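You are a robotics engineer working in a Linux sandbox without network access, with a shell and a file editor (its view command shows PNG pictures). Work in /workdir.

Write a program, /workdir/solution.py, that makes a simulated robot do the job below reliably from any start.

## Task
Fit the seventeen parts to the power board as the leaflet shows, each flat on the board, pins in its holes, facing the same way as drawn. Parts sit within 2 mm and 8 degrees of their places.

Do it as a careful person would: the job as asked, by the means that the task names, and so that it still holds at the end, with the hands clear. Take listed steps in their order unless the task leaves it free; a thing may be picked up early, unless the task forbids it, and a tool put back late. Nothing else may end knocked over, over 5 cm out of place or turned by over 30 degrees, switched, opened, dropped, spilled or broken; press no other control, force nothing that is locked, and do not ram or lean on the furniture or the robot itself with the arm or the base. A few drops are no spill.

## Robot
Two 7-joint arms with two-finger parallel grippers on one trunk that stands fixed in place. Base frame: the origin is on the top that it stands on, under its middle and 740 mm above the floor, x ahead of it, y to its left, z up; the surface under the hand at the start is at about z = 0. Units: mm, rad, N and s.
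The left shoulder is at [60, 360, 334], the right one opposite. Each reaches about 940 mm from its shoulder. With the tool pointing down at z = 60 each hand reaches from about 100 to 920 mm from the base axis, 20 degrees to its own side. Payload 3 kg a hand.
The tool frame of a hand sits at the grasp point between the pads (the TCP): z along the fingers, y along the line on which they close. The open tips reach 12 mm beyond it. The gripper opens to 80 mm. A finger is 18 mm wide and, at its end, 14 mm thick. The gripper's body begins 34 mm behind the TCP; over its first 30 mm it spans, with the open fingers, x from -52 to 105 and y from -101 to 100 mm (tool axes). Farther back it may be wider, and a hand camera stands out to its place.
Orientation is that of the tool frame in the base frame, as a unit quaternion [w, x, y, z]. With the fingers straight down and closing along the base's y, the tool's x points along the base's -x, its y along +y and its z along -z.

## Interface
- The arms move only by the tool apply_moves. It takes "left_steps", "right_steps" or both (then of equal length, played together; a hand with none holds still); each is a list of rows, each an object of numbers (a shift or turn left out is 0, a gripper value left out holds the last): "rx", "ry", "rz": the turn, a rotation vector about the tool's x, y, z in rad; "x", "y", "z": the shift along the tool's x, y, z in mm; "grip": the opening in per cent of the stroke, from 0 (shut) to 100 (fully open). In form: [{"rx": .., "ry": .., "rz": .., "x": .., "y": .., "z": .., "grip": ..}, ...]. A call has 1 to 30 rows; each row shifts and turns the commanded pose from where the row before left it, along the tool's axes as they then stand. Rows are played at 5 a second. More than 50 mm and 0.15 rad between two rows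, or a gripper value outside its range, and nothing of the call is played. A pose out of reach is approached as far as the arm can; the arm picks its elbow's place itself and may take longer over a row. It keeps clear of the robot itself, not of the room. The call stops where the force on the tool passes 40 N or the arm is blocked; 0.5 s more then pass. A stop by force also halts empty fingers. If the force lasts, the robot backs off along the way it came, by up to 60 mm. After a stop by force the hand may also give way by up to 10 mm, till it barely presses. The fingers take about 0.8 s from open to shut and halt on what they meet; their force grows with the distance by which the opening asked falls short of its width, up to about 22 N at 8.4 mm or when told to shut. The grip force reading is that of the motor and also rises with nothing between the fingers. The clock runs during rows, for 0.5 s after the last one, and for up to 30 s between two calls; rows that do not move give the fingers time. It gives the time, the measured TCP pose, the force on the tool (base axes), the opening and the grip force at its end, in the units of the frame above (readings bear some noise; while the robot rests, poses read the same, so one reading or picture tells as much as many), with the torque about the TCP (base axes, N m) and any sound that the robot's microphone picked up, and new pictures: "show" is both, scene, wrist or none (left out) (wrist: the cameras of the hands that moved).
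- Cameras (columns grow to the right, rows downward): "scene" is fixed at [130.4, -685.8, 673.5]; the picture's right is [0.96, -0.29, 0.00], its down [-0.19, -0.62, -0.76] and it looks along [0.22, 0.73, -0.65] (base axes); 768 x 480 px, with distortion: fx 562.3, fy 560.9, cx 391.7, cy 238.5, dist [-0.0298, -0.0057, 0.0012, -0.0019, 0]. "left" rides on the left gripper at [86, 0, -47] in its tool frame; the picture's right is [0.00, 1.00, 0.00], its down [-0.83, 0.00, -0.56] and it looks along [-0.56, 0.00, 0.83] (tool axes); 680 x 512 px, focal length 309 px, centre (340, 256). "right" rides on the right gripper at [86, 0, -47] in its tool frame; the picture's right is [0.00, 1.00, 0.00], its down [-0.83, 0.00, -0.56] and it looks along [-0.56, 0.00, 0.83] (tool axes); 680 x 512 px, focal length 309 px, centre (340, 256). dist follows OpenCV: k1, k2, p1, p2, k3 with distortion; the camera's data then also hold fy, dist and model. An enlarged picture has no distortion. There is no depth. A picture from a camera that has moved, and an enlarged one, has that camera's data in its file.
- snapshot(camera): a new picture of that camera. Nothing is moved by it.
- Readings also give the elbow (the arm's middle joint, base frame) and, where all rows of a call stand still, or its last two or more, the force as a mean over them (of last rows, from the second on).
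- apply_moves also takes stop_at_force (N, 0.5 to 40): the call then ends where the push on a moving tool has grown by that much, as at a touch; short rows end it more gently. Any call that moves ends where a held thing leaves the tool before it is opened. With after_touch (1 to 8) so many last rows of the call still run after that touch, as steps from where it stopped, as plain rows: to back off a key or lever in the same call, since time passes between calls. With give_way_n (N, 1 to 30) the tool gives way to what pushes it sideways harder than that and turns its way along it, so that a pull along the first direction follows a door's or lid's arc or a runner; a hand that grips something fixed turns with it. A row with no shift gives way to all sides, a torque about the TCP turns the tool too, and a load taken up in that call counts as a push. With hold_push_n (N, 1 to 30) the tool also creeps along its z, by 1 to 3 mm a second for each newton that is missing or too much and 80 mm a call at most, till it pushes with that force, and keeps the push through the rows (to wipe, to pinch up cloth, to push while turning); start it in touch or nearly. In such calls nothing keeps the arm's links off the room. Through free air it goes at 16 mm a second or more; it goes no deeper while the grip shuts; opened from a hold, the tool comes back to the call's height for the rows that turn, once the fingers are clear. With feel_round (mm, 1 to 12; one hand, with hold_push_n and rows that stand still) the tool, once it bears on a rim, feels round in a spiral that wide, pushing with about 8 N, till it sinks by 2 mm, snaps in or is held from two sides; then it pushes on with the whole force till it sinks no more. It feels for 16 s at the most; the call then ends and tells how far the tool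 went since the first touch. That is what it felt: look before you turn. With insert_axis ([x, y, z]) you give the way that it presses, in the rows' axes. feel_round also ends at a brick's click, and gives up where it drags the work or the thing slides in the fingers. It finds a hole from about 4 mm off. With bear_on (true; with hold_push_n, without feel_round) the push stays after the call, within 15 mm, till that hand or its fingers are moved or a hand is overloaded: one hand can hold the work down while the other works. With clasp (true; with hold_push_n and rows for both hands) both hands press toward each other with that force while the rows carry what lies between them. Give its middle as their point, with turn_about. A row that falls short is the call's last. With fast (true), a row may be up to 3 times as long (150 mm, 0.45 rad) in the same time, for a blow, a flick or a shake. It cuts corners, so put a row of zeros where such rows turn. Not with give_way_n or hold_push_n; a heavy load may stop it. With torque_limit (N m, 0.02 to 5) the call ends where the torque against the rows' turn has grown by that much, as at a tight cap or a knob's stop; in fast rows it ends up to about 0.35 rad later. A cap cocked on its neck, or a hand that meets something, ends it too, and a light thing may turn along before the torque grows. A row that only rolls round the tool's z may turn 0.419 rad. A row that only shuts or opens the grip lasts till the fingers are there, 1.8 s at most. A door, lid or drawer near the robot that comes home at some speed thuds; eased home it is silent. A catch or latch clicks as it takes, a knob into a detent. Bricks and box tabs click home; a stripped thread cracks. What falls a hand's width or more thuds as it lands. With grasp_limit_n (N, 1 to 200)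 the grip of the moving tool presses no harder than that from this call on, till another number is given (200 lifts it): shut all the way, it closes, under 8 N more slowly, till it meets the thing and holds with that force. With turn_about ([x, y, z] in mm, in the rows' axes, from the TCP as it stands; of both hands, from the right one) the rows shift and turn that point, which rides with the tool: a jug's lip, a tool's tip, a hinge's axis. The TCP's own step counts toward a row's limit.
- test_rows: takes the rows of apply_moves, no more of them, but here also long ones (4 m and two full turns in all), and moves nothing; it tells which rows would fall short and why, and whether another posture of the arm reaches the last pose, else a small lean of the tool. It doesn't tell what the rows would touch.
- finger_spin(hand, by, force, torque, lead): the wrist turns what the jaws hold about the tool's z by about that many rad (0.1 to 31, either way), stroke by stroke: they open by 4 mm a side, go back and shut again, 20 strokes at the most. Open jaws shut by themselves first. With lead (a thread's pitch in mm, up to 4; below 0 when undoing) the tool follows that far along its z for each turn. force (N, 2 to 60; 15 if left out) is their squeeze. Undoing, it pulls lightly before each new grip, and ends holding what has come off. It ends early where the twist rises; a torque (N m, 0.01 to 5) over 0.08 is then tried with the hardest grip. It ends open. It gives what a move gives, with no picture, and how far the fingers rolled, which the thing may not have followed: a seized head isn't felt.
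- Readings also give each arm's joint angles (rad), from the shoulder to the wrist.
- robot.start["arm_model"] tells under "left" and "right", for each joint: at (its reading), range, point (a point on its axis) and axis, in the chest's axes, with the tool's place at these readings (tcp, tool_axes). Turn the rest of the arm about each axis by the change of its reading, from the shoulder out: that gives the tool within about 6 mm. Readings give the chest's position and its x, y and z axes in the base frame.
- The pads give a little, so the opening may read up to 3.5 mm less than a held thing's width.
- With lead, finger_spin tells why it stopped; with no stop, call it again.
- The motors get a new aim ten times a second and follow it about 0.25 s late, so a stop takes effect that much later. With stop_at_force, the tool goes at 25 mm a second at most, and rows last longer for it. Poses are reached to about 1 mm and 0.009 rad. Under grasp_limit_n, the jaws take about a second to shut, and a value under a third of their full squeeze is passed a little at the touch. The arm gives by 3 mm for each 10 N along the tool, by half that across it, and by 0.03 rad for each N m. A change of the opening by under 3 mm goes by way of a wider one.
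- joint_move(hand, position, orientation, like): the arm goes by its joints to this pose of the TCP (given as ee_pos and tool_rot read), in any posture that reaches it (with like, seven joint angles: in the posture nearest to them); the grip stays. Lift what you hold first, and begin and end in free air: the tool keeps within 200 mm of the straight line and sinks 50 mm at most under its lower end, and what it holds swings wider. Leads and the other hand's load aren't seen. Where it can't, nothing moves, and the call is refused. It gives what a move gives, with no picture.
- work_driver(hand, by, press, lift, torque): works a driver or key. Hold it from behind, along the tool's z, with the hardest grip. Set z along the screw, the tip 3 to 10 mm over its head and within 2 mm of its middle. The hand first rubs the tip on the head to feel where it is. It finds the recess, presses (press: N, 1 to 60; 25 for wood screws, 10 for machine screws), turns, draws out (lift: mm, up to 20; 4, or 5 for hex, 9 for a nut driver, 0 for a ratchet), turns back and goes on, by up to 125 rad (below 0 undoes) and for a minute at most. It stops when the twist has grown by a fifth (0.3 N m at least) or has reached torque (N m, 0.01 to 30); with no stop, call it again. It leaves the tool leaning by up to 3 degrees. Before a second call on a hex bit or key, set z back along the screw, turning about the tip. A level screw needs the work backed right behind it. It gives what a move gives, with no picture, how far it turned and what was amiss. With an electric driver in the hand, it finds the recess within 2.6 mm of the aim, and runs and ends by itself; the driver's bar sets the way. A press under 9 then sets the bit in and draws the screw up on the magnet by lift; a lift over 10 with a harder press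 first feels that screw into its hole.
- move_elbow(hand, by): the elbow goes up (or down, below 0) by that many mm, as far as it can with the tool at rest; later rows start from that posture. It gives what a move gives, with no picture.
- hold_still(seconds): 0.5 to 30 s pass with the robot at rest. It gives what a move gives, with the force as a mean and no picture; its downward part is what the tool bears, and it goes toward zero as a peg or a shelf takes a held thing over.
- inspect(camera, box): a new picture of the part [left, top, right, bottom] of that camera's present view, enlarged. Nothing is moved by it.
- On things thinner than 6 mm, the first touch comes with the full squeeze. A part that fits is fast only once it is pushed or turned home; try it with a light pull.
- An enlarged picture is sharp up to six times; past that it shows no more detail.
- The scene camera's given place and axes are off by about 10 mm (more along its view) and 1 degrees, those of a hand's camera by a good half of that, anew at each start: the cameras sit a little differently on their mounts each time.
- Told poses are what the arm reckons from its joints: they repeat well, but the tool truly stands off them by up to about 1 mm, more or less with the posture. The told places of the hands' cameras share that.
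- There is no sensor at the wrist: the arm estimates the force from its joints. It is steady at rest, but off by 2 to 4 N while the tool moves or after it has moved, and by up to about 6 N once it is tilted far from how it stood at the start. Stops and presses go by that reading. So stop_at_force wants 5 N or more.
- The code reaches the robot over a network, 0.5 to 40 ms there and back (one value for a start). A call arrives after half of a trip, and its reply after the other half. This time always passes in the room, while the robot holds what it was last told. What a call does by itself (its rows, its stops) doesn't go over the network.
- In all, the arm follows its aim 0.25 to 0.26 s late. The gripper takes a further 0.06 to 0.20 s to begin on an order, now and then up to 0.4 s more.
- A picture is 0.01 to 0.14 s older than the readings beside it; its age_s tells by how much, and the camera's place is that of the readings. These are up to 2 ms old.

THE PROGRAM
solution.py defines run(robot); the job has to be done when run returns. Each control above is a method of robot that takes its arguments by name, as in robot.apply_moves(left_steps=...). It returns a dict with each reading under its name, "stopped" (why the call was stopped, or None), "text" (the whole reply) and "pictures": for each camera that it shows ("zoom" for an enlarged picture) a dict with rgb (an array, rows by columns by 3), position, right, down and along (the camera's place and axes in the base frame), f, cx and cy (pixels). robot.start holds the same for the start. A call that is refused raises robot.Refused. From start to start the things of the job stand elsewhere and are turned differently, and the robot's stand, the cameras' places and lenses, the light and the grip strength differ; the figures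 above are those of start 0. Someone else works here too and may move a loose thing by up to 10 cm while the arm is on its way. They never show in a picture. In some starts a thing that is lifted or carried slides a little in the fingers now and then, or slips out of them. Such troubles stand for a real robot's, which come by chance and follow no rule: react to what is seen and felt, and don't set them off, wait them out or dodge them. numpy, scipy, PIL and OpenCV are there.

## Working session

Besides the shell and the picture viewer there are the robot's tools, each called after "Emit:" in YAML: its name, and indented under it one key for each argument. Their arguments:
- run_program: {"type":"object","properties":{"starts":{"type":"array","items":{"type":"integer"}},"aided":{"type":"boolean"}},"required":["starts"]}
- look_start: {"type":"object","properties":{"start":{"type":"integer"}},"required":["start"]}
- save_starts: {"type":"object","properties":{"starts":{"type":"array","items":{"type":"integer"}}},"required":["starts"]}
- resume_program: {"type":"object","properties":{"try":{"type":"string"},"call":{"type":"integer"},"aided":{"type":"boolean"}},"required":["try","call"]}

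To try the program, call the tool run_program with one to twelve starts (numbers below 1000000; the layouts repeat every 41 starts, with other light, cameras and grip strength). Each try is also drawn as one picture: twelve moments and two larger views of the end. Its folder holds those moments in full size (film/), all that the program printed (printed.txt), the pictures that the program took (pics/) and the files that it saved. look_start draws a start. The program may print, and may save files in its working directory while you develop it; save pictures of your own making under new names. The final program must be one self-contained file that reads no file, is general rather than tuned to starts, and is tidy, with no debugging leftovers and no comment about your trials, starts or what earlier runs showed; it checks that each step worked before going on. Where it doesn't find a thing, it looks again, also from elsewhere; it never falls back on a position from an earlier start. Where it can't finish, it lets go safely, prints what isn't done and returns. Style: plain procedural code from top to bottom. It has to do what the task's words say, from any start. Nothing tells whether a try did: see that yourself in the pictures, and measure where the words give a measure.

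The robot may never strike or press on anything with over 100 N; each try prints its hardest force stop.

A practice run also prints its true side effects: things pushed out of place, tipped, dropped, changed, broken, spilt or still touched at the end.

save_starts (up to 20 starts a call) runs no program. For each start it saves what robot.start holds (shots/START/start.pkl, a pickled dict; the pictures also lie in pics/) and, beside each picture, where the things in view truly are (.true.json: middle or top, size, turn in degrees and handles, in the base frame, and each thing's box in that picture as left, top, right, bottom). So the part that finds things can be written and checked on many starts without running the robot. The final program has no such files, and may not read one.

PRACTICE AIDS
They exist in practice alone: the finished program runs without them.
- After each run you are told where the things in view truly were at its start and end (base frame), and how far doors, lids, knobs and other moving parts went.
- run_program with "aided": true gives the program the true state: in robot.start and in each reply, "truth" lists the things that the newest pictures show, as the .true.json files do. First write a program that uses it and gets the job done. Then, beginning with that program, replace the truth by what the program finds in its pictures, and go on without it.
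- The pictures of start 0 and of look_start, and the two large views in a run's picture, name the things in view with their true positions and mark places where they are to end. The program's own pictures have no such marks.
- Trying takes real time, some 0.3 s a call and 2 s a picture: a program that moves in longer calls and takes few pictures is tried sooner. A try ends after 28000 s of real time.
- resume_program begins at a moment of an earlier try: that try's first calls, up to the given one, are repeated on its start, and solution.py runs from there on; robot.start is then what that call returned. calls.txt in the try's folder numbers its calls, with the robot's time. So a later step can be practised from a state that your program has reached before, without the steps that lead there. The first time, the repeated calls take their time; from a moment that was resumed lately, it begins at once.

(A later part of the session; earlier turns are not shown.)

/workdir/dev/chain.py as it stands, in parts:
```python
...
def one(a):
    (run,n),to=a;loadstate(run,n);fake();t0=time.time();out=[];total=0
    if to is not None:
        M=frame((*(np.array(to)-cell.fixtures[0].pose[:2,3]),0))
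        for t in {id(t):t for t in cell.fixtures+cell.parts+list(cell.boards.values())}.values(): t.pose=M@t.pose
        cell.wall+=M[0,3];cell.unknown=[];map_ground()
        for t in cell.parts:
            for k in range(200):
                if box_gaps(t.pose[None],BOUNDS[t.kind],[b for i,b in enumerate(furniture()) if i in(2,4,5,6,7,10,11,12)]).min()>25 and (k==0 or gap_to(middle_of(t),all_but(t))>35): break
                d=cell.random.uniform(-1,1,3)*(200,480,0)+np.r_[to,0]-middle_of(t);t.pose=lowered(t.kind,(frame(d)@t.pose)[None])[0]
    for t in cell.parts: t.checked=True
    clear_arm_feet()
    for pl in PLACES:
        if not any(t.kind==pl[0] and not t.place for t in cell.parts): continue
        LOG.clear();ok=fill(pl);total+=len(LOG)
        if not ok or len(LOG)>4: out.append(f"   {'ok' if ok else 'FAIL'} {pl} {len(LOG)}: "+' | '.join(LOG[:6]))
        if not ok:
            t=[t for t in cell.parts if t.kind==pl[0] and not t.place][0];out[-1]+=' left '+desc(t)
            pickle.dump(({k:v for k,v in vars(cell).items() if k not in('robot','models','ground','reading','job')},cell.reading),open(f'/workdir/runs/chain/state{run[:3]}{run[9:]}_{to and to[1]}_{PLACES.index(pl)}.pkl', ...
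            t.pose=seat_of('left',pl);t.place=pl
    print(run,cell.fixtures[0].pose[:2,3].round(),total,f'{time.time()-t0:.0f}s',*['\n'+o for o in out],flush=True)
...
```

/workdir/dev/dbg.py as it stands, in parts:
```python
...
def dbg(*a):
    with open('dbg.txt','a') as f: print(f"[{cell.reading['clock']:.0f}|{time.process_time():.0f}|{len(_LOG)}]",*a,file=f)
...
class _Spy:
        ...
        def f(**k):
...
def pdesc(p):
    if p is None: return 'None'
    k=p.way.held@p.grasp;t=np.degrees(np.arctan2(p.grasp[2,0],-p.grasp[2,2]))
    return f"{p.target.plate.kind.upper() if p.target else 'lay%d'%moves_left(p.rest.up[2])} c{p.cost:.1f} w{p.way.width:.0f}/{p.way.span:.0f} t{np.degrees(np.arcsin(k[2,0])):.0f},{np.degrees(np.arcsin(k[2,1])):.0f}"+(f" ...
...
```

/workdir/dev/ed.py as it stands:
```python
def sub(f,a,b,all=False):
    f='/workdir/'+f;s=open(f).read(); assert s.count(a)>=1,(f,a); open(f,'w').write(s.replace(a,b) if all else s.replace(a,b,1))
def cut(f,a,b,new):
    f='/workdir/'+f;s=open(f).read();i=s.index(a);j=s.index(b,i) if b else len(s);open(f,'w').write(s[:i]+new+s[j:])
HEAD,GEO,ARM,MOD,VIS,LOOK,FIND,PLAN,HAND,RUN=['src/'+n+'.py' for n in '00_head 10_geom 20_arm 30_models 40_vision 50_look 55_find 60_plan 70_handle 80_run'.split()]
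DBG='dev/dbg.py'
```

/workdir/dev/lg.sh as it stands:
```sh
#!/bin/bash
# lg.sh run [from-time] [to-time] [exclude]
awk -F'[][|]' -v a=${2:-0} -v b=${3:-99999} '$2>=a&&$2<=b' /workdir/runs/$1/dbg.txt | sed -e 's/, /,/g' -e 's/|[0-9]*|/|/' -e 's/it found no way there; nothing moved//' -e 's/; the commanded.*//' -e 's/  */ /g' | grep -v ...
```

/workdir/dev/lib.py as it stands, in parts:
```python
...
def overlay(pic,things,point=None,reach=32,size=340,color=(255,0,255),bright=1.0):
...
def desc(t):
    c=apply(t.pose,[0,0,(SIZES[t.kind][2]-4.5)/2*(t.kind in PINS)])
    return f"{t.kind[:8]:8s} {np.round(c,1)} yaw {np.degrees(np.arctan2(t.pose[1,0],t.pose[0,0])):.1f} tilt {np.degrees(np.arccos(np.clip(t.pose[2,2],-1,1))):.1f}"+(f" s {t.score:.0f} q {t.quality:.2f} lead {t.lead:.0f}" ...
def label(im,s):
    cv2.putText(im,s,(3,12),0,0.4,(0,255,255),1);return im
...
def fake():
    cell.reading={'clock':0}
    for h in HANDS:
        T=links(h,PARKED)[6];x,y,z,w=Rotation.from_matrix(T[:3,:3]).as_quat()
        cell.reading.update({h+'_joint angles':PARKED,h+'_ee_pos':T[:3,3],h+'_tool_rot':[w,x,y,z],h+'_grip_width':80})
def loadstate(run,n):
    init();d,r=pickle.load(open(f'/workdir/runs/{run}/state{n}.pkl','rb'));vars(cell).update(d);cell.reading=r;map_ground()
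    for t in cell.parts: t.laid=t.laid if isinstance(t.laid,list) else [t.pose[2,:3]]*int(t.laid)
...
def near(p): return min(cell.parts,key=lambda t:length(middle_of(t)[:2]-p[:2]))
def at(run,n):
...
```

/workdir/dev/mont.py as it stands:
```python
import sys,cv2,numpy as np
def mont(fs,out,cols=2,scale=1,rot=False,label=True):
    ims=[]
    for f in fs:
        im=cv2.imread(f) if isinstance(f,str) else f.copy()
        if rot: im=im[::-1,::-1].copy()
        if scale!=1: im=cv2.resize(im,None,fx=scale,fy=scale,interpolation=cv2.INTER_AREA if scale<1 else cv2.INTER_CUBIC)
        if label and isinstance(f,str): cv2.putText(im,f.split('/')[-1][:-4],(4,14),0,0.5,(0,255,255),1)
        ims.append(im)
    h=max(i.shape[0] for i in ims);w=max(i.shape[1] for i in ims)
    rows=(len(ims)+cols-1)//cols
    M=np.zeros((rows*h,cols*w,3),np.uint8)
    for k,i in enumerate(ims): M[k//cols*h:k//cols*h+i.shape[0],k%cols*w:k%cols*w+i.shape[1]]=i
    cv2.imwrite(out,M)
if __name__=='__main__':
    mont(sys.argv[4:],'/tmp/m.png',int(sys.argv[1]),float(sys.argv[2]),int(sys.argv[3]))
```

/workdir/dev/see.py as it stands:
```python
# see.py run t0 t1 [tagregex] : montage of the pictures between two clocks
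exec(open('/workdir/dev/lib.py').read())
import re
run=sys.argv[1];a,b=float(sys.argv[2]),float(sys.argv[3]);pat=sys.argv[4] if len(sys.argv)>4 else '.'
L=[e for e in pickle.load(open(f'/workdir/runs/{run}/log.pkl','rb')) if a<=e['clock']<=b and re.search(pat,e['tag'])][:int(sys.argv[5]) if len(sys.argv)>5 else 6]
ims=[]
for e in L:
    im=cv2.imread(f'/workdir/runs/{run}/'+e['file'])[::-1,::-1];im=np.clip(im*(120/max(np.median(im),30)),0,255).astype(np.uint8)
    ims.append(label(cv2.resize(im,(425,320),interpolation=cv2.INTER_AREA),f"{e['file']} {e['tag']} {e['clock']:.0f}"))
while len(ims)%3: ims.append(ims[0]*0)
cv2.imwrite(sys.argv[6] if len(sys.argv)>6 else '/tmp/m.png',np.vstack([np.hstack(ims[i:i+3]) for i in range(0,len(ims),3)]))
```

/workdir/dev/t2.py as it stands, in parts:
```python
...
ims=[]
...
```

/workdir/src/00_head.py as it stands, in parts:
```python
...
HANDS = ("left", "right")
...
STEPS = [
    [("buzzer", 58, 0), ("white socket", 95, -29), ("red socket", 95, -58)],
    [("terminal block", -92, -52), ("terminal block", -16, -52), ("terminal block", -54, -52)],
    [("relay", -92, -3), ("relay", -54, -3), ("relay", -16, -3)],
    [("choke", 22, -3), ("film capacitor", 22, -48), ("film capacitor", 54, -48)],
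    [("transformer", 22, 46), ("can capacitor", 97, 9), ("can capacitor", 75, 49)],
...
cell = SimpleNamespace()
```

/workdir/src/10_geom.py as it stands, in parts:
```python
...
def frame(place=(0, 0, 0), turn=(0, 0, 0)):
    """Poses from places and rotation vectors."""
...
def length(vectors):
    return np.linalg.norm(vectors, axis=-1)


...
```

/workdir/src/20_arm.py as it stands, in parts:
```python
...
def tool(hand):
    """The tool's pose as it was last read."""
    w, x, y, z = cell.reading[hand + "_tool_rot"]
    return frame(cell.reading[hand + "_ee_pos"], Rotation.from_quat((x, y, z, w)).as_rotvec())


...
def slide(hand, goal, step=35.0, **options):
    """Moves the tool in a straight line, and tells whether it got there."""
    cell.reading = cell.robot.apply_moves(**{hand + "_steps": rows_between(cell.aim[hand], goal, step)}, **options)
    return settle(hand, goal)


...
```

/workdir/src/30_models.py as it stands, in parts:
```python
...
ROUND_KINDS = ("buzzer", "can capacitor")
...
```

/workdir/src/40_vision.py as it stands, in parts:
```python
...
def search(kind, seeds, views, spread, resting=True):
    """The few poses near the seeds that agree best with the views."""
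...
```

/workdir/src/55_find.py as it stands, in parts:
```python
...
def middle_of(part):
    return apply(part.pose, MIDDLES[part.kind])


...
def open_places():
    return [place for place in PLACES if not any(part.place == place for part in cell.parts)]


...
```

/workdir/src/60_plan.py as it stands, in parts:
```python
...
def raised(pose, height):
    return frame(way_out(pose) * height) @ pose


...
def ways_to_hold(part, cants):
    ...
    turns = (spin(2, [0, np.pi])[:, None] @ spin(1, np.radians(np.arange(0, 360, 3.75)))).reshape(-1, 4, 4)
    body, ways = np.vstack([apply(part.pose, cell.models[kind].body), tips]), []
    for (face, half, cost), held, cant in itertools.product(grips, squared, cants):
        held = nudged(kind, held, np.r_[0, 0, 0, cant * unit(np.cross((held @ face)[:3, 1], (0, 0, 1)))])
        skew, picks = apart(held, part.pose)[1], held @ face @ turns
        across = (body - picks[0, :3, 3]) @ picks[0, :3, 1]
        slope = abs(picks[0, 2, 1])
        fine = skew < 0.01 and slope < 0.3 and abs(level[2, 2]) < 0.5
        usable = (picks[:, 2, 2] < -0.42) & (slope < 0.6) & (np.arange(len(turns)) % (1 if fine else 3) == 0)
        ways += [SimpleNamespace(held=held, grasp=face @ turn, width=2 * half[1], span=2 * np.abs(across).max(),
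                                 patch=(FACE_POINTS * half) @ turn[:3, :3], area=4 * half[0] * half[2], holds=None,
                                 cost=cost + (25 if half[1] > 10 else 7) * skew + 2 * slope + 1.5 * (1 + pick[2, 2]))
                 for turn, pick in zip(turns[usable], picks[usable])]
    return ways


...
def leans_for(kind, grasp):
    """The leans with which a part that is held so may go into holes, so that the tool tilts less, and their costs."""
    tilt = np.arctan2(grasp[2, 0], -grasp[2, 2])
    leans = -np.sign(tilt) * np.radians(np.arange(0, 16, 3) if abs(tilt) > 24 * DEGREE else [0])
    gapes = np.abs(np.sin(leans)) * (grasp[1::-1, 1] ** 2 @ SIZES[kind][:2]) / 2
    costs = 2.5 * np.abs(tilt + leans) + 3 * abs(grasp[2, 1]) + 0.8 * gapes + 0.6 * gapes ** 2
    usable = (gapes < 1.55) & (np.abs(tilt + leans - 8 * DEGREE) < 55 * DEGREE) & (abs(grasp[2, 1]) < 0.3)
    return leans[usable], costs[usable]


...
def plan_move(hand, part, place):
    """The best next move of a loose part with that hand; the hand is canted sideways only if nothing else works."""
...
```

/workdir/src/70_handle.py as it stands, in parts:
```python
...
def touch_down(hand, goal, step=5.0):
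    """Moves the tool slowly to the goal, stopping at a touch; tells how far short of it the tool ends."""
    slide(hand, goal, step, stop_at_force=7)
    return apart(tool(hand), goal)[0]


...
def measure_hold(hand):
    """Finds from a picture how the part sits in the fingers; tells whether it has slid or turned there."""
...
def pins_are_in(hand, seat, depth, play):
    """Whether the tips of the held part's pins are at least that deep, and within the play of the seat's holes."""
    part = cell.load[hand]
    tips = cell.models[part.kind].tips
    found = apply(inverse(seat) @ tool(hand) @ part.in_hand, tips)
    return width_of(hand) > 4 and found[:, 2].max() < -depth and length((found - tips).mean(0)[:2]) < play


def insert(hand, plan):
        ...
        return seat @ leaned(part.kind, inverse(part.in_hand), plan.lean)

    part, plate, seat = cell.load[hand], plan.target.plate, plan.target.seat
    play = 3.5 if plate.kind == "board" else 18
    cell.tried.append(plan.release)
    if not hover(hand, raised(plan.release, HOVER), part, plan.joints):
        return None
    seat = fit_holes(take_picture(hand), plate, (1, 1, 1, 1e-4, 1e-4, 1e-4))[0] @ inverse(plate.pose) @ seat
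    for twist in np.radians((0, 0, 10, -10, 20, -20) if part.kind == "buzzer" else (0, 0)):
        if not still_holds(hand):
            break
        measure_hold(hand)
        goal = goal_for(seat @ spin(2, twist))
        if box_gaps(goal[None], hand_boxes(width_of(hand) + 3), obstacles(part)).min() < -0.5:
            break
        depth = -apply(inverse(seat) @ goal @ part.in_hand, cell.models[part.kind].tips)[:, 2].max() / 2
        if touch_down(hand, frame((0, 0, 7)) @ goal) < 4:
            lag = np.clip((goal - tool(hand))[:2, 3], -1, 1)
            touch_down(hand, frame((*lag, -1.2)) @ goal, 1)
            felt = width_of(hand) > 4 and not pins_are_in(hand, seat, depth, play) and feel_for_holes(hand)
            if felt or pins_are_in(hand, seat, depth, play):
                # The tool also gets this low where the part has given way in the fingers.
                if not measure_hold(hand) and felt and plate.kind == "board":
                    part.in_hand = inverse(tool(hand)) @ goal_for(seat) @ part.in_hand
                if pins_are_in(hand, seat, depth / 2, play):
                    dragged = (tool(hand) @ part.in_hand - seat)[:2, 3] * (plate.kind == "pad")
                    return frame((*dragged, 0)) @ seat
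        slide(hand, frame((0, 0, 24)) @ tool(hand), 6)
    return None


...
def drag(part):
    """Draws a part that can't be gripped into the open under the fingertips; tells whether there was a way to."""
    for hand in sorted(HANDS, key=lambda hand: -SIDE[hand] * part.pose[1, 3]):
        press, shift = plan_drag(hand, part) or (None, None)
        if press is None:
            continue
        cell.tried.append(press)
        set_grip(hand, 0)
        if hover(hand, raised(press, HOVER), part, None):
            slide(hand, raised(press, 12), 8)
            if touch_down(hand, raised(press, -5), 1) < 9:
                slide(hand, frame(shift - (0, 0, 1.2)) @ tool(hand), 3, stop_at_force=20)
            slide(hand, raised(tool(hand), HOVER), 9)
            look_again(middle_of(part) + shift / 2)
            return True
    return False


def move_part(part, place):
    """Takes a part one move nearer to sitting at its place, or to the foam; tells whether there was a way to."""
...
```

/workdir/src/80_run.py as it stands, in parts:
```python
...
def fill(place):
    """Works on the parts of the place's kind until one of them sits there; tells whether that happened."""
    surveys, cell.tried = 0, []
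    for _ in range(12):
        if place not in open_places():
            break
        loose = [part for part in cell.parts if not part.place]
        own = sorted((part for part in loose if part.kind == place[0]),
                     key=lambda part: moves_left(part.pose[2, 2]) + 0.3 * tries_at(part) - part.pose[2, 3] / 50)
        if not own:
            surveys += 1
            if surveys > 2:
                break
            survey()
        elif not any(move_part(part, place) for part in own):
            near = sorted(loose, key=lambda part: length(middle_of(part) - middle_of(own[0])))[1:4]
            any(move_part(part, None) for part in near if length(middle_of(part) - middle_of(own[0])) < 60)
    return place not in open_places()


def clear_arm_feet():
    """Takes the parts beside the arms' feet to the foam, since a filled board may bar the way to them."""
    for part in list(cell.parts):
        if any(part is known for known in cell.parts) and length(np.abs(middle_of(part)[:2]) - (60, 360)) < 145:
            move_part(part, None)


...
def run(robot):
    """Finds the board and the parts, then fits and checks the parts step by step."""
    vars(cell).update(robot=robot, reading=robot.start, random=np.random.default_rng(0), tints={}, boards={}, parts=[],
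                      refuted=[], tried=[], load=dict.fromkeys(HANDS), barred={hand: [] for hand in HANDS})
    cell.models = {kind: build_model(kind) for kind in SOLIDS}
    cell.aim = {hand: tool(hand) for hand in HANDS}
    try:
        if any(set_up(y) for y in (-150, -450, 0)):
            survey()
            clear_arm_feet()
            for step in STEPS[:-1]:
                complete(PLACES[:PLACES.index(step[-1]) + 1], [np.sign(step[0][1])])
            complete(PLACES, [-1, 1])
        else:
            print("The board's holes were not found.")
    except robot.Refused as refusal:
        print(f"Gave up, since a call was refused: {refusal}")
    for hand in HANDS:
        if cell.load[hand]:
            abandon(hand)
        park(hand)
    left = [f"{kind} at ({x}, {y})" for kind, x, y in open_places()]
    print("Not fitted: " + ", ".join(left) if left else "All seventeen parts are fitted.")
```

Emit:
resume_program:
  try: "037_start33"
  call: 117
  aided: true

```text
start 33: the program ran to its end; ended at 231 s after 53 calls; force stops 0; side effects: none; picture: runs/040_start33/film.png
truly, at the start (base frame, mm): heat sink middle [280.0, 333.0, 7.0], turned 147.0 degrees; heat sink middle [211.0, -28.0, 7.0], turned 80.0 degrees; transformer middle [418.0, -108.0, 18.0], turned -51.0 degrees; striped relay middle [321.0, 139.0, 25.0], turned -74.0 degrees; striped relay middle [452.0, 187.0, 11.0], turned -131.0 degrees; striped relay middle [203.0, 47.0, 11.0], turned -101.0 degrees; terminal block middle [365.0, 325.0, 7.0], turned 71.0 degrees; terminal block middle [209.0, 213.0, 7.0], turned 169.0 degrees; terminal block middle [167.0, 93.0, 7.0], turned -38.0 degrees; can capacitor middle [210.0, -109.0, 11.0], turned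 -90.0 degrees; can capacitor middle [172.0, -334.0, 11.0], turned 170.0 degrees; ring choke middle [267.0, -258.0, 7.0], turned -86.0 degrees; film capacitor middle [208.0, -190.0, 6.0], turned -119.0 degrees; film capacitor middle [158.0, -198.0, 6.0], turned -1.0 degrees; round buzzer middle [261.0, -345.0, 8.0], turned -81.0 degrees; wide white socket middle [355.0, -316.0, 23.0], turned -73.0 degrees
truly, at the end (base frame, mm): heat sink middle [280.0, 333.0, 7.0], turned 147.0 degrees; heat sink middle [211.0, -28.0, 7.0], turned 80.0 degrees; transformer middle [418.0, -108.0, 18.0], turned -51.0 degrees; striped relay middle [321.0, 139.0, 25.0], turned -74.0 degrees; striped relay middle [452.0, 187.0, 11.0], turned -131.0 degrees; striped relay middle [203.0, 47.0, 11.0], turned -101.0 degrees; terminal block middle [365.0, 325.0, 7.0], turned 71.0 degrees; terminal block middle [209.0, 213.0, 7.0], turned 169.0 degrees; terminal block middle [167.0, 93.0, 7.0], turned -38.0 degrees; can capacitor middle [210.0, -109.0, 11.0], turned -90.0 degrees; can capacitor middle [404.0, -384.0, 29.0], turned 50.0 degrees; ring choke middle [267.0, -258.0, 7.0], turned -86.0 degrees; film capacitor middle [208.0, -190.0, 6.0], turned -119.0 degrees; film capacitor middle [158.0, -198.0, 6.0], turned -1.0 degrees; round buzzer middle [261.0, -345.0, 8.0], turned -81.0 degrees; wide white socket middle [355.0, -316.0, 23.0], turned -73.0 degrees
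231 11 9
```

```bash
cd /workdir; r=$(ls runs | grep ^0 | tail -1); echo $r; dev/lg.sh $r 0 9999 xxx; cut -c1-220 runs/$r/stops.txt
```

```text
040_start33
[148|2] examine True r can ca[172,-336,11]t90y-14 q0.79 l26 moved [1.0,2.0] ERR[0.9,0.1,-0.1]t-0y176
[148|2] plan_drag right [ 178. -325.5 35.7] [-8. 2.1 -5.6] [18.8 51.7 0. ]
[152|2] REFUSED 125 joint_move right [-0.95,0.09,0.79,2.9,-0.2,0.78,0.04] [-1.05,0.23,0.93,2.94,0.0,1.03,0.23] [178.0,-326.0,72.0]
[158|2] SHORT 128 right [24.3,0.0] [ 178. -325.5 47.7] [0.83,0.19,-0.75,2.92,0.41,1.1,-0.1] []
[166|2] touch_down [-1.9 0.5 0.4] F[-1.4,0.1,2.7] 
[186|4] look_again [ 182. -310. 11.] 17 new ['can ca[188,-341,11]t89y-15']
[186|4] drag True
[186|4] -- move 140 can ca[188,-341,11]t89y-15
[205|7] examine True r can ca[188,-341,11]t90y-16 q0.84 l18 moved [0.0,1.0] ERR[-0.2,-0.7,-0.2]t-0y0
[221|8] pick_up True #151 lay2 c23.6 w37/37 t44,-0>45 q[0.83] w30.8
[221|9] measure_hold [] [-0.4,0.1,0.7,0.0,4.2,-0.0] ERR[-0.5,-0.1,-0.6]t-1y0
[221|9] plan_end lay2 c14.3 w31/31 t40,-1>41
[231|9] set_down True can ca[407,-384,29]t90y50cut: runs/040_start33/stops.txt: No such file or directory
```

```bash
cd /workdir; cat > /tmp/t11.py <<'EOF'
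exec(open('/workdir/dev/lib.py').read())
loadstate('037_start33',117);f=near(np.array([172,-336]));P=frame((0,-2,0))@f.pose
for n in sorted(int(f[5:-4]) for f in os.listdir('runs/037_start33') if f.startswith('state'))[:24:3]:
  loadstate('037_start33',n);f=near(np.array([165,-340]));f.pose=P;cell.tried=[];fake()
  print(n,17-len(open_places()),[pdesc(plan_move(h,f,None)) for h in HANDS])
print(desc(cell.fixtures[2]))
EOF
python3 /tmp/t11.py
```

```text
117 0 ['lay2 c42.0 w37/42 t55,-8>-34', 'lay2 c35.5 w37/42 t55,-8>-34']
213 2 ['lay2 c34.7 w37/41 t56,-0>48', 'lay2 c22.9 w37/37 t53,-1>45']
326 3 ['lay2 c34.3 w37/41 t56,-0>-34', 'lay2 c21.1 w37/37 t53,-1>45']
438 5 ['lay2 c34.3 w37/41 t56,-0>-34', 'lay2 c21.1 w37/37 t53,-1>45']
541 6 ['lay2 c34.3 w37/41 t56,-0>-34', 'lay2 c21.1 w37/37 t53,-1>45']
653 9 ['lay2 c34.3 w37/41 t56,-0>-34', 'lay2 c21.1 w37/37 t53,-1>45']
784 10 ['lay2 c34.5 w37/41 t56,-0>48', 'lay2 c21.1 w37/37 t53,-1>45']
881 11 ['lay2 c34.5 w37/41 t56,-0>48', 'lay2 c21.1 w37/37 t53,-1>45']
pad      [ 345.2 -391.9   18. ] yaw -100.8 tilt 0.0
```

```bash
cd /workdir; cat > /tmp/e6.py <<'EOF'
exec(open('/workdir/dev/ed.py').read())
sub(HAND,'''            slide(hand, raised(press, 12), 8)
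            if touch_down(hand, raised(press, -5), 1) < 9:
''','''            if slide(hand, raised(press, 12), 8) and touch_down(hand, raised(press, -5), 1) < 9:
''')
sub(PLAN,'''        usable = (picks[:, 2, 2] < -0.42) & (slope < 0.6) & (np.arange(len(turns)) % (1 if fine else 3) == 0)
''','''        # A hand that is tilted far only reaches the rim of a round part, which rolls off if it is met askew.
        upright = 0.7 if kind in ROUND_KINDS and skew > 0.2 else 0.42
        usable = (picks[:, 2, 2] < -upright) & (slope < 0.6) & (np.arange(len(turns)) % (1 if fine else 3) == 0)
''')
sub(RUN,'''            any(move_part(part, None) for part in near if length(middle_of(part) - middle_of(own[0])) < 60)
''','''            if not any(move_part(part, None) for part in near if length(middle_of(part) - middle_of(own[0])) < 100):
                drag(own[0])
''')
sub(RUN,'''            clear_arm_feet()
            for step in STEPS[:-1]:
''','''            for step in STEPS[:-1]:
                clear_arm_feet()
''')
EOF
python3 /tmp/e6.py; cat > /tmp/t12.py <<'EOF'
exec(open('/workdir/dev/lib.py').read())
run=sys.argv[1];ims=[]
for n in map(int,sys.argv[2:]):
    p=at(run,n);e=p.e;nx=at.L[min(n+1,len(at.L)-1)]
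    ld=nx['load'] or e['load']
    br=120/max(np.median(p.rgb),30)
    if e['load']:
        t=SimpleNamespace(kind=ld[0],pose=p.tool@ld[1]);pt=middle_of(t);T=[t]
    else: pt=e['point'];T=[min(nx['parts'],key=lambda t:length(middle_of(t)-pt))]
    ims.append(label(overlay(p,T,pt,30,400,bright=br),f"{n} {e['tag']}"))
while len(ims)%3: ims.append(ims[0]*0)
cv2.imwrite('/tmp/m.png',np.vstack([np.hstack(ims[i:i+3]) for i in range(0,len(ims),3)]))
EOF
cp /tmp/t12.py dev/held.py; python3 dev/held.py 037_start32 223 224 226 237 239 241
```

```text
(no output)
```

View /tmp/m.png

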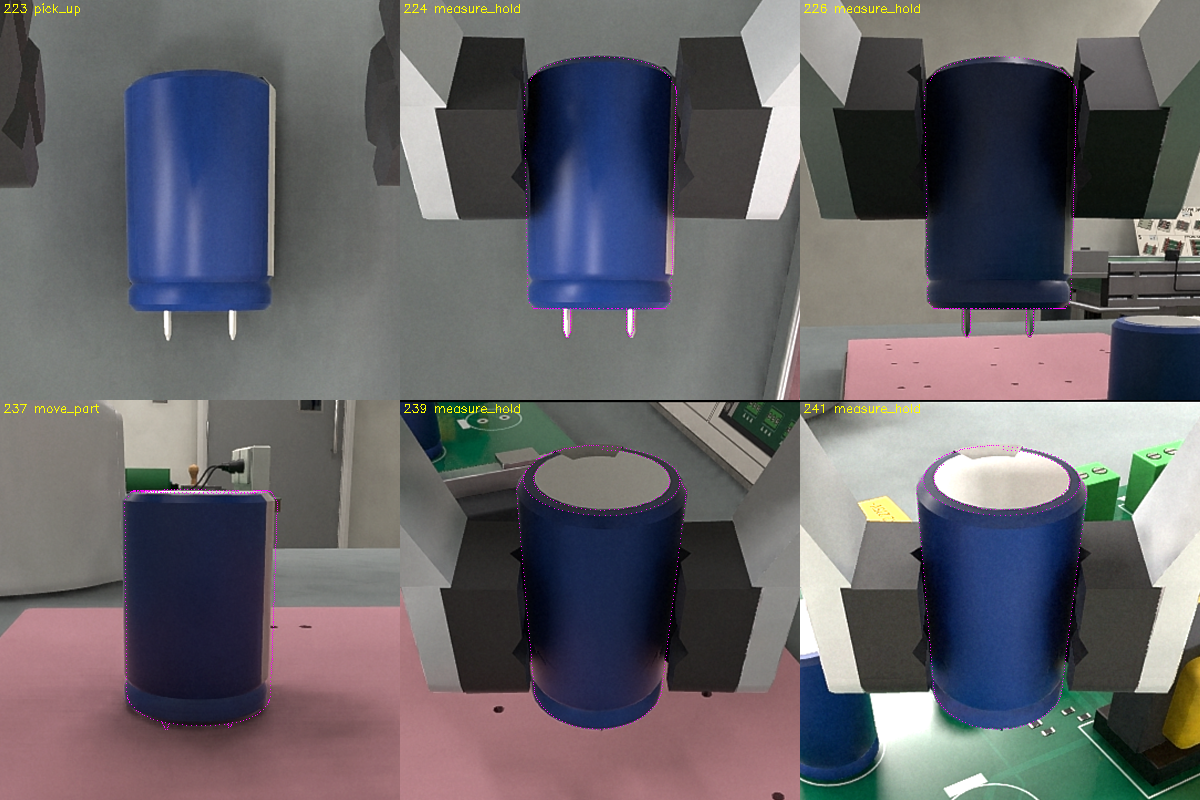

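```bash
cd /workdir; python3 - <<'EOF'
import re,glob,collections
import numpy as np
Y=[];ok=[]
for f in sorted(glob.glob('runs/0[23]*_start*/dbg.txt')):
    if f[5:8]<'026': continue
    L=open(f).read().split('\n')
    for i,l in enumerate(L):
        m=re.search(r'-- move \d+ (.{5,6})\[',l)
        if m: k=m[1]
        if 'plan_end' in l: pe=l[l.index('plan_end')+9:]
        if 'fit_holes' in l and k=='can ca':
            m=re.search(r'y(-?\d+)$',L[i+1])
            if m: Y.append(int(m[1]))
        if 'press_home' in l and i+2<len(L):
            mh=eval(re.search(r'\] (\[.*?\])',L[i-1][L[i-1].index('measure_hold'):])[1])
            bad='is_seated False' in L[i+1]
            ex=next((x for x in L[i+2:i+8] if 'examine' in x),'')
            mv=re.search(r'moved (\[.*?\])',ex)
            real=bad and mv and (eval(mv[1])[0]>2 or eval(mv[1])[1]>7)
            if real or np.abs(mh[:3]).max()>1: print('REAL' if real else 'fine',f[5:-8],k,pe[6:],'|',re.sub(' +',' ',L[i-2][L[i-2].index(' ')+1:].split('F')[0]),mh,l.split()[-1],mv[1] if real else '')
print(np.sort(np.abs(Y)))
EOF
```

```text
fine 033_start18 buzzer c3.2 w16/16 t-23,0>-23 l0 | feel_for_holes [-1.2 3. -3.5]  [-1.2, 0.0, 0.1, -7.1, -10.7, -23.0] w15.7 
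fine 033_start20 can ca c3.5 w21/21 t49,-0>-41 l0 | touch_down [ 0.4 -0.2 0.7]  [-1.3, 0.2, 1.4, -2.6, -0.1, -3.0] w20.8 
REAL 036_start414 termin c7.1 w13/13 t44,-1>-39 l6 | touch_down [ 0.2 -0.2 1.6]  [0.0, 0.0, 0.0, 0.0, 0.0, -0.0] w12.2 [1.0, 179.0]
fine 036_start416 transf c0.7 w35/35 t-1,-0>-1 l0 | touch_down [-0. -0.6 0.5]  [1.1, 0.0, -0.3, 0.0, 1.2, -0.0] w34.7 
REAL 036_start418 can ca c3.6 w21/21 t50,-0>-41 l0 | feel_for_holes [-1.2 1.9 -3.7]  [0.0, 0.4, -0.7, -0.0, 0.0, 0.0] w20.7 [6.0, 25.0]
REAL 037_start33 choke c3.5 w21/21 t63,0>-27 l3 | feel_for_holes [-0.9 0.3 -7.3]  [-0.2, -0.3, -0.3, 0.0, -0.0, -0.0] w20.5 [6.0, 95.0]
REAL 037_start34 can ca c6.6 w21/21 t39,0>-46 l6 | feel_for_holes [-0.1 1.7 -2.6]  [0.5, 0.2, -2.9, -3.2, 0.1, -2.5] w0.0 [17.0, 96.0]
fine 037_start37 heat s c6.3 w34/34 t41,-0>-37 l12 | feel_for_holes [ 3.3 -1.1 -4. ]  [-2.0, -0.2, 0.2, 0.3, -1.4, -0.3] w0.0 Traceback (most recent call last):
  File "<stdin>", line 15, in <module>
ValueError: substring not found
```

```bash
cd /workdir; python3 - <<'EOF'
import re,glob,collections
import numpy as np
Y=[];ok=[];n=0
for f in sorted(glob.glob('runs/0[23]*_start*/dbg.txt')):
    if f[5:8]<'026': continue
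    L=open(f).read().split('\n')
    for i,l in enumerate(L):
        m=re.search(r'-- move \d+ (.{5,6})\[',l)
        if m: k=m[1]
        if 'fit_holes' in l and k=='can ca':
            m=re.search(r'y(-?\d+)$',L[i+1])
            if m: Y.append(int(m[1]))
        n+='press_home' in l
print(n,np.sort(np.abs(Y)))
EOF
dev/lg.sh 037_start33 830 920 xxx; echo; dev/lg.sh 037_start38 940 1030 xxx; echo; dev/lg.sh 037_start40 150 392 xxx
```

```text
722 [ 0  0  0  0  0  0  0  0  0  0  1  1  1  1  1  1  1  1  1  1  1  1  1  1
  1  1  1  1  1  1  1  1  1  1  2  2  2  2  2  2  2  2  2  3  3  3  3  3
  3  3  4  4  4  5  5  5  5  5  6  6  6  6  6  7  7  7  8  9  9 11 12 12]
[830|166] examine True r choke[415,-343,25]t93y-161 q0.48 l177 moved [1.0,3.0] 
[843|167] pick_up True #693 BOARD c11.0 w23/23 t63,0>-30 l0 q[0.24] w20.5
[843|168] measure_hold [] [-0.1,-0.4,-0.3,0.2,0.4,-0.1] 
[843|168] plan_end BOARD c3.5 w21/21 t63,0>-27 l3
[852|169] fit_holes 18 [-0.4 -0.6 0.4]
[852|170] measure_hold [] [0.2,0.1,0.3,0.1,1.7,-0.0] 
[856|170] touch_down [0.6 0.2 7.7] F[0.0,1.1,2.3] stop
[873|170] feel_for_holes [-0.9 0.3 -7.3] F[0.1,0.1,5.4] 
[873|171] measure_hold [] [-0.2,-0.3,-0.3,0.0,-0.0,-0.0] 
[879|171] press_home [ 0.7 -1. -2.3] F[0.8,-0.4,1.3] w20.5
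[882|172] is_seated False choke -0.33 
[896|176] examine True r choke[314,-102,31]t95y-102 q0.30 l105 moved [6.0,95.0] 
[896|176] -- move 737 choke[314,-102,31]t95y-102
[912|178] examine True l choke[315,-103,31]t94y-102 q0.34 l125 moved [1.0,1.0] 

[947|171] examine True r film c[460,-509,6]t91y141 q0.83 l28 moved [1.0,1.0] 
[965|172] pick_up True #745 PAD c16.1 w26/26 t-19,1>62 l-9 q[0.88] w25.2
[965|173] measure_hold [] [0.0,-0.0,-0.3,0.1,0.0,-0.0] 
[965|173] plan_end PAD c13.0 w26/26 t-19,1>62 l-9
[978|174] fit_holes 20 [-0. 0.4 -0.1]
[978|175] measure_hold [] [-1.4,0.1,1.2,-0.0,-1.3,0.0] 
[982|175] touch_down [0.4 0.7 3.1] F[1.7,0.0,1.1] stop
[1000|175] feel_for_holes [ 1.6 0.7 -1.8] F[-2.0,1.7,8.0] 
[1000|176] measure_hold [] [0.3,-0.1,3.8,0.5,18.6,1.0] 
[1002|177] is_seated False film c 0.13 
[1002|177] -- move 777 film c[305,3,28]t0y75
[1019|182] examine True r film c[306,1,29]t1y-107 q0.81 l11 moved [2.0,2.0] 

[177|36] examine True r buzzer[195,-414,11]t2y172 q0.70 l33 moved [0.0,1.0] 
[193|37] pick_up True #125 BOARD c13.2 w17/17 t-21,-1>-23 l0 q[0.52] w15.4
[193|38] measure_hold [] [-0.3,-0.1,-0.5,-1.1,-0.1,-2.8] 
[193|38] plan_end BOARD c3.0 w16/16 t-21,-1>-23 l0
[193|38] low_way NONE
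[195|38] REFUSED 139 joint_move right [0.23,0.28,-0.52,2.67,-2.2,-0.42,-0.69] [0.44,0.14,0.32,2.68,-0.36,0.72,-3.34] [314.0,-140.0,77.0]
[195|38] REFUSED 140 joint_move right [0.23,0.28,-0.52,2.67,-2.2,-0.42,-0.69] [0.34,0.21,-0.1,2.67,-1.28,0.15,-2.02] [435.0,-220.0,70.0]
[195|38] REFUSED 141 joint_move right [0.23,0.28,-0.52,2.67,-2.2,-0.42,-0.69] [0.28,0.24,-0.31,2.67,-1.74,-0.14,-1.36] [414.0,-272.0,69.0]
[195|38] STOPPED 142 apply_moves stopped in row 5 (right hand): the held thing left the tool
[197|38] insert FAILED
[211|41] look_again [ 414. -273. 6.] 17 new ['buzzer[375,-305,27]t93y-18']
[211|41] -- move 153 buzzer[375,-305,27]t93y-18
[232|44] examine True l buzzer[376,-305,27]t91y-22 q0.65 l19 moved [1.0,2.0] 
[237|46] holes_seen 17
[242|47] holes_seen 18
[242|47] pick_up True #166 lay2 c15.7 w17/17 t20,-0>19 q[0.54] w15.6
[242|48] measure_hold [] [-0.3,0.1,-0.3,5.7,0.4,1.9] 
[242|48] plan_end lay2 c14.4 w16/16 t19,6>18
[250|48] set_down True buzzer[329,-309,27]t90y-34
[250|48] -- move 184 buzzer[329,-309,27]t90y-34
[259|51] examine True l buzzer[329,-309,27]t92y144 q0.70 l31 moved [0.0,2.0] 
[271|52] pick_up True #193 BOARD c10.7 w17/17 t54,-0>-32 l6 q[0.71] w15.6
[271|53] measure_hold [] [-0.1,-0.2,0.1,31.1,0.0,40.4] 
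[271|53] plan_end BOARD c5.0 w16/16 t31,51>-32 l6
[284|54] fit_holes 30 [-0. -0.2 0. ]
[284|55] measure_hold [] [-0.1,0.2,0.1,1.8,0.1,2.4] 
[288|55] touch_down [-0.5 0.5 4.6] F[1.6,-0.2,-0.3] stop
[305|55] feel_for_holes [-0.2 2.5 0.1] F[-1.0,-2.5,9.9] 
[306|56] measure_hold [] [-0.1,0.1,0.1,-1.8,0.1,-2.4] 
[310|56] touch_down [0.9 2.1 4.7] F[0.2,-0.5,2.6] stop
[327|56] feel_for_holes [-0.7 -0.1 -2. ] F[-1.6,-8.6,7.2] 
[327|57] measure_hold [] [0.2,0.2,0.2,1.8,-0.2,2.4] 
[329|57] SHORT 226 left [4.35,0.02] [ 322.7 -134.1 41.5] [0.13,0.85,0.81,2.08,-0.1,0.61,-1.84] []
[332|57] press_home [ 4.1 4.5 -1.5] F[0.1,-0.8,5.0] w15.6
[335|58] is_seated False buzzer 0.03 
[349|62] examine True l buzzer[315,-135,33]t27y106 q0.74 l14 moved [4.0,27.0] 
[349|62] -- move 244 buzzer[315,-135,33]t27y106
[355|64] examine True l buzzer[315,-136,33]t28y111 q0.77 l14 moved [0.0,1.0] 
[369|65] pick_up True #250 BOARD c6.2 w17/17 t4,-9>-23 l0 q[0.7] w15.4
[369|66] measure_hold [] [-0.2,-0.1,-0.1,-10.3,0.1,-25.0] 
[369|66] plan_end BOARD c1.3 w16/16 t-2,-20>-23 l0
[373|67] fit_holes 41 [-0.3 -0.3 -0.1]
[373|68] measure_hold [] [-0.0,0.1,-0.0,0.1,0.2,-0.0] 
[377|68] touch_down [-0.2 -0.1 4.6] F[0.2,0.6,1.3] stop
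[387|68] feel_for_holes [ 0.5 0.3 -3.3] F[-1.2,-0.7,1.0] it sank and bears again,or is held from
[387|69] measure_hold [] [0.0,0.1,-0.0,-1.1,0.2,-2.8] 
[389|69] press_home [ 0. -0.1 0. ] F[-1.0,-1.2,0.6] w15.6
[392|70] is_seated True buzzer 0.78 
[392|70] fill ==== True ('buzzer',58,0)
[392|70] -- move 274 white [290,-234,5]t87y169
```

```bash
cd /workdir; cat > /tmp/e7.py <<'EOF'
exec(open('/workdir/dev/ed.py').read())
sub(HAND,'if part.kind == "buzzer" else (0, 0)):','if part.kind in ROUND_KINDS else (0, 0)):')
sub(HAND,'''                if not measure_hold(hand) and felt and plate.kind == "board":
''','''                slid = measure_hold(hand)
                if felt and not slid and plate.kind == "board":
''')
sub(HAND,'if pins_are_in(hand, seat, depth / 2, play):','if pins_are_in(hand, seat, depth if slid else depth / 2, play):')
sub(PLAN,'''    usable = (gapes < 1.55)''','''    # A can's turn shows best with its stripe toward the camera.
    costs += 1.2 * (1 + grasp[1, 0]) * (kind == "can capacitor")
    usable = (gapes < 1.55)''')
EOF
python3 /tmp/e7.py; dev/lg.sh 037_start39 1239 1410 'is_seated True|measure_hold|holes_seen' | cut -c1-120; python3 dev/see.py 037_start39 1265 1282 . 3 /tmp/m1.png;  python3 dev/see.py 037_start39 1395 1425 'insert|move_part|check' 3 /tmp/m2.png; python3 -c "
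import cv2,numpy as np
cv2.imwrite('/tmp/m.png',np.vstack([cv2.imread('/tmp/m1.png'),cv2.imread('/tmp/m2.png')]))"
```

```text
[1239|219] fill ==== True ('transformer',22,46)
[1239|219] -- move 997 can ca[409,-184,19]t27y15
[1247|221] examine True r can ca[409,-184,19]t27y18 q0.67 l41 moved [0.0,3.0] 
[1259|222] pick_up True #1004 BOARD c4.8 w22/22 t15,-9>-11 l0 q[0.75] w20.9
[1259|223] plan_end BOARD c2.1 w21/21 t15,-7>-11 l0
[1268|224] fit_holes 4 [-0.8 0.7 -0.1]
[1274|225] touch_down [0.2 0.9 1.3] F[0.4,4.0,3.4] 
[1277|226] press_home [0.2 0.5 0. ] F[-2.0,1.4,1.4] w20.9
[1280|227] fill ==== True ('can capacitor',97,9)
[1280|227] -- move 1031 can ca[428,-269,11]t90y-90
[1300|230] examine True l can ca[428,-268,11]t89y-91 q0.78 l126 moved [1.0,1.0] 
[1311|231] pick_up True #1044 lay2 c14.8 w22/22 t5,0>4 q[0.69] w20.6
[1311|232] plan_end lay2 c14.3 w21/21 t5,4>4
[1318|232] set_down True can ca[366,-301,29]t90y-90
[1318|232] -- move 1060 can ca[366,-301,29]t90y-90
[1336|235] examine True r can ca[366,-301,29]t90y-89 q0.80 l52 moved [1.0,32.0] 
[1350|236] pick_up True #1072 PAD c12.2 w22/22 t49,-0>-41 l0 q[0.79] w20.6
[1350|237] plan_end PAD c9.8 w21/21 t49,0>-41 l0
[1361|238] fit_holes 17 [ 0.7 -1. 0.1]
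[1366|239] touch_down [-0.1 0. 1.6] F[2.0,2.3,0.2] stop
[1370|241] -- move 1098 can ca[376,-294,34]t0y90
[1383|242] pick_up True #1098 BOARD c2.8 w22/22 t-0,0>-0 l0 q[0.56] w21.1
[1383|243] plan_end BOARD c1.1 w22/22 t-0,-0>-0 l0
[1386|243] REFUSED 1111 joint_move right [2.37,0.19,-2.0,2.94,0.54,0.33,-1.37] [1.19,-0.12,-0.95,2.9,-0.39,0.4,-1.39] [3
[1398|244] fit_holes 2 [-0.1 -0.2 -0.2]
[1404|245] touch_down [0.2 0.1 1.2] F[0.3,2.7,2.5] stop
[1408|246] press_home [ 0. -0.1 0. ] F[0.8,2.9,2.3] w21.1
[1410|247] fill ==== True ('can capacitor',75,49)
```

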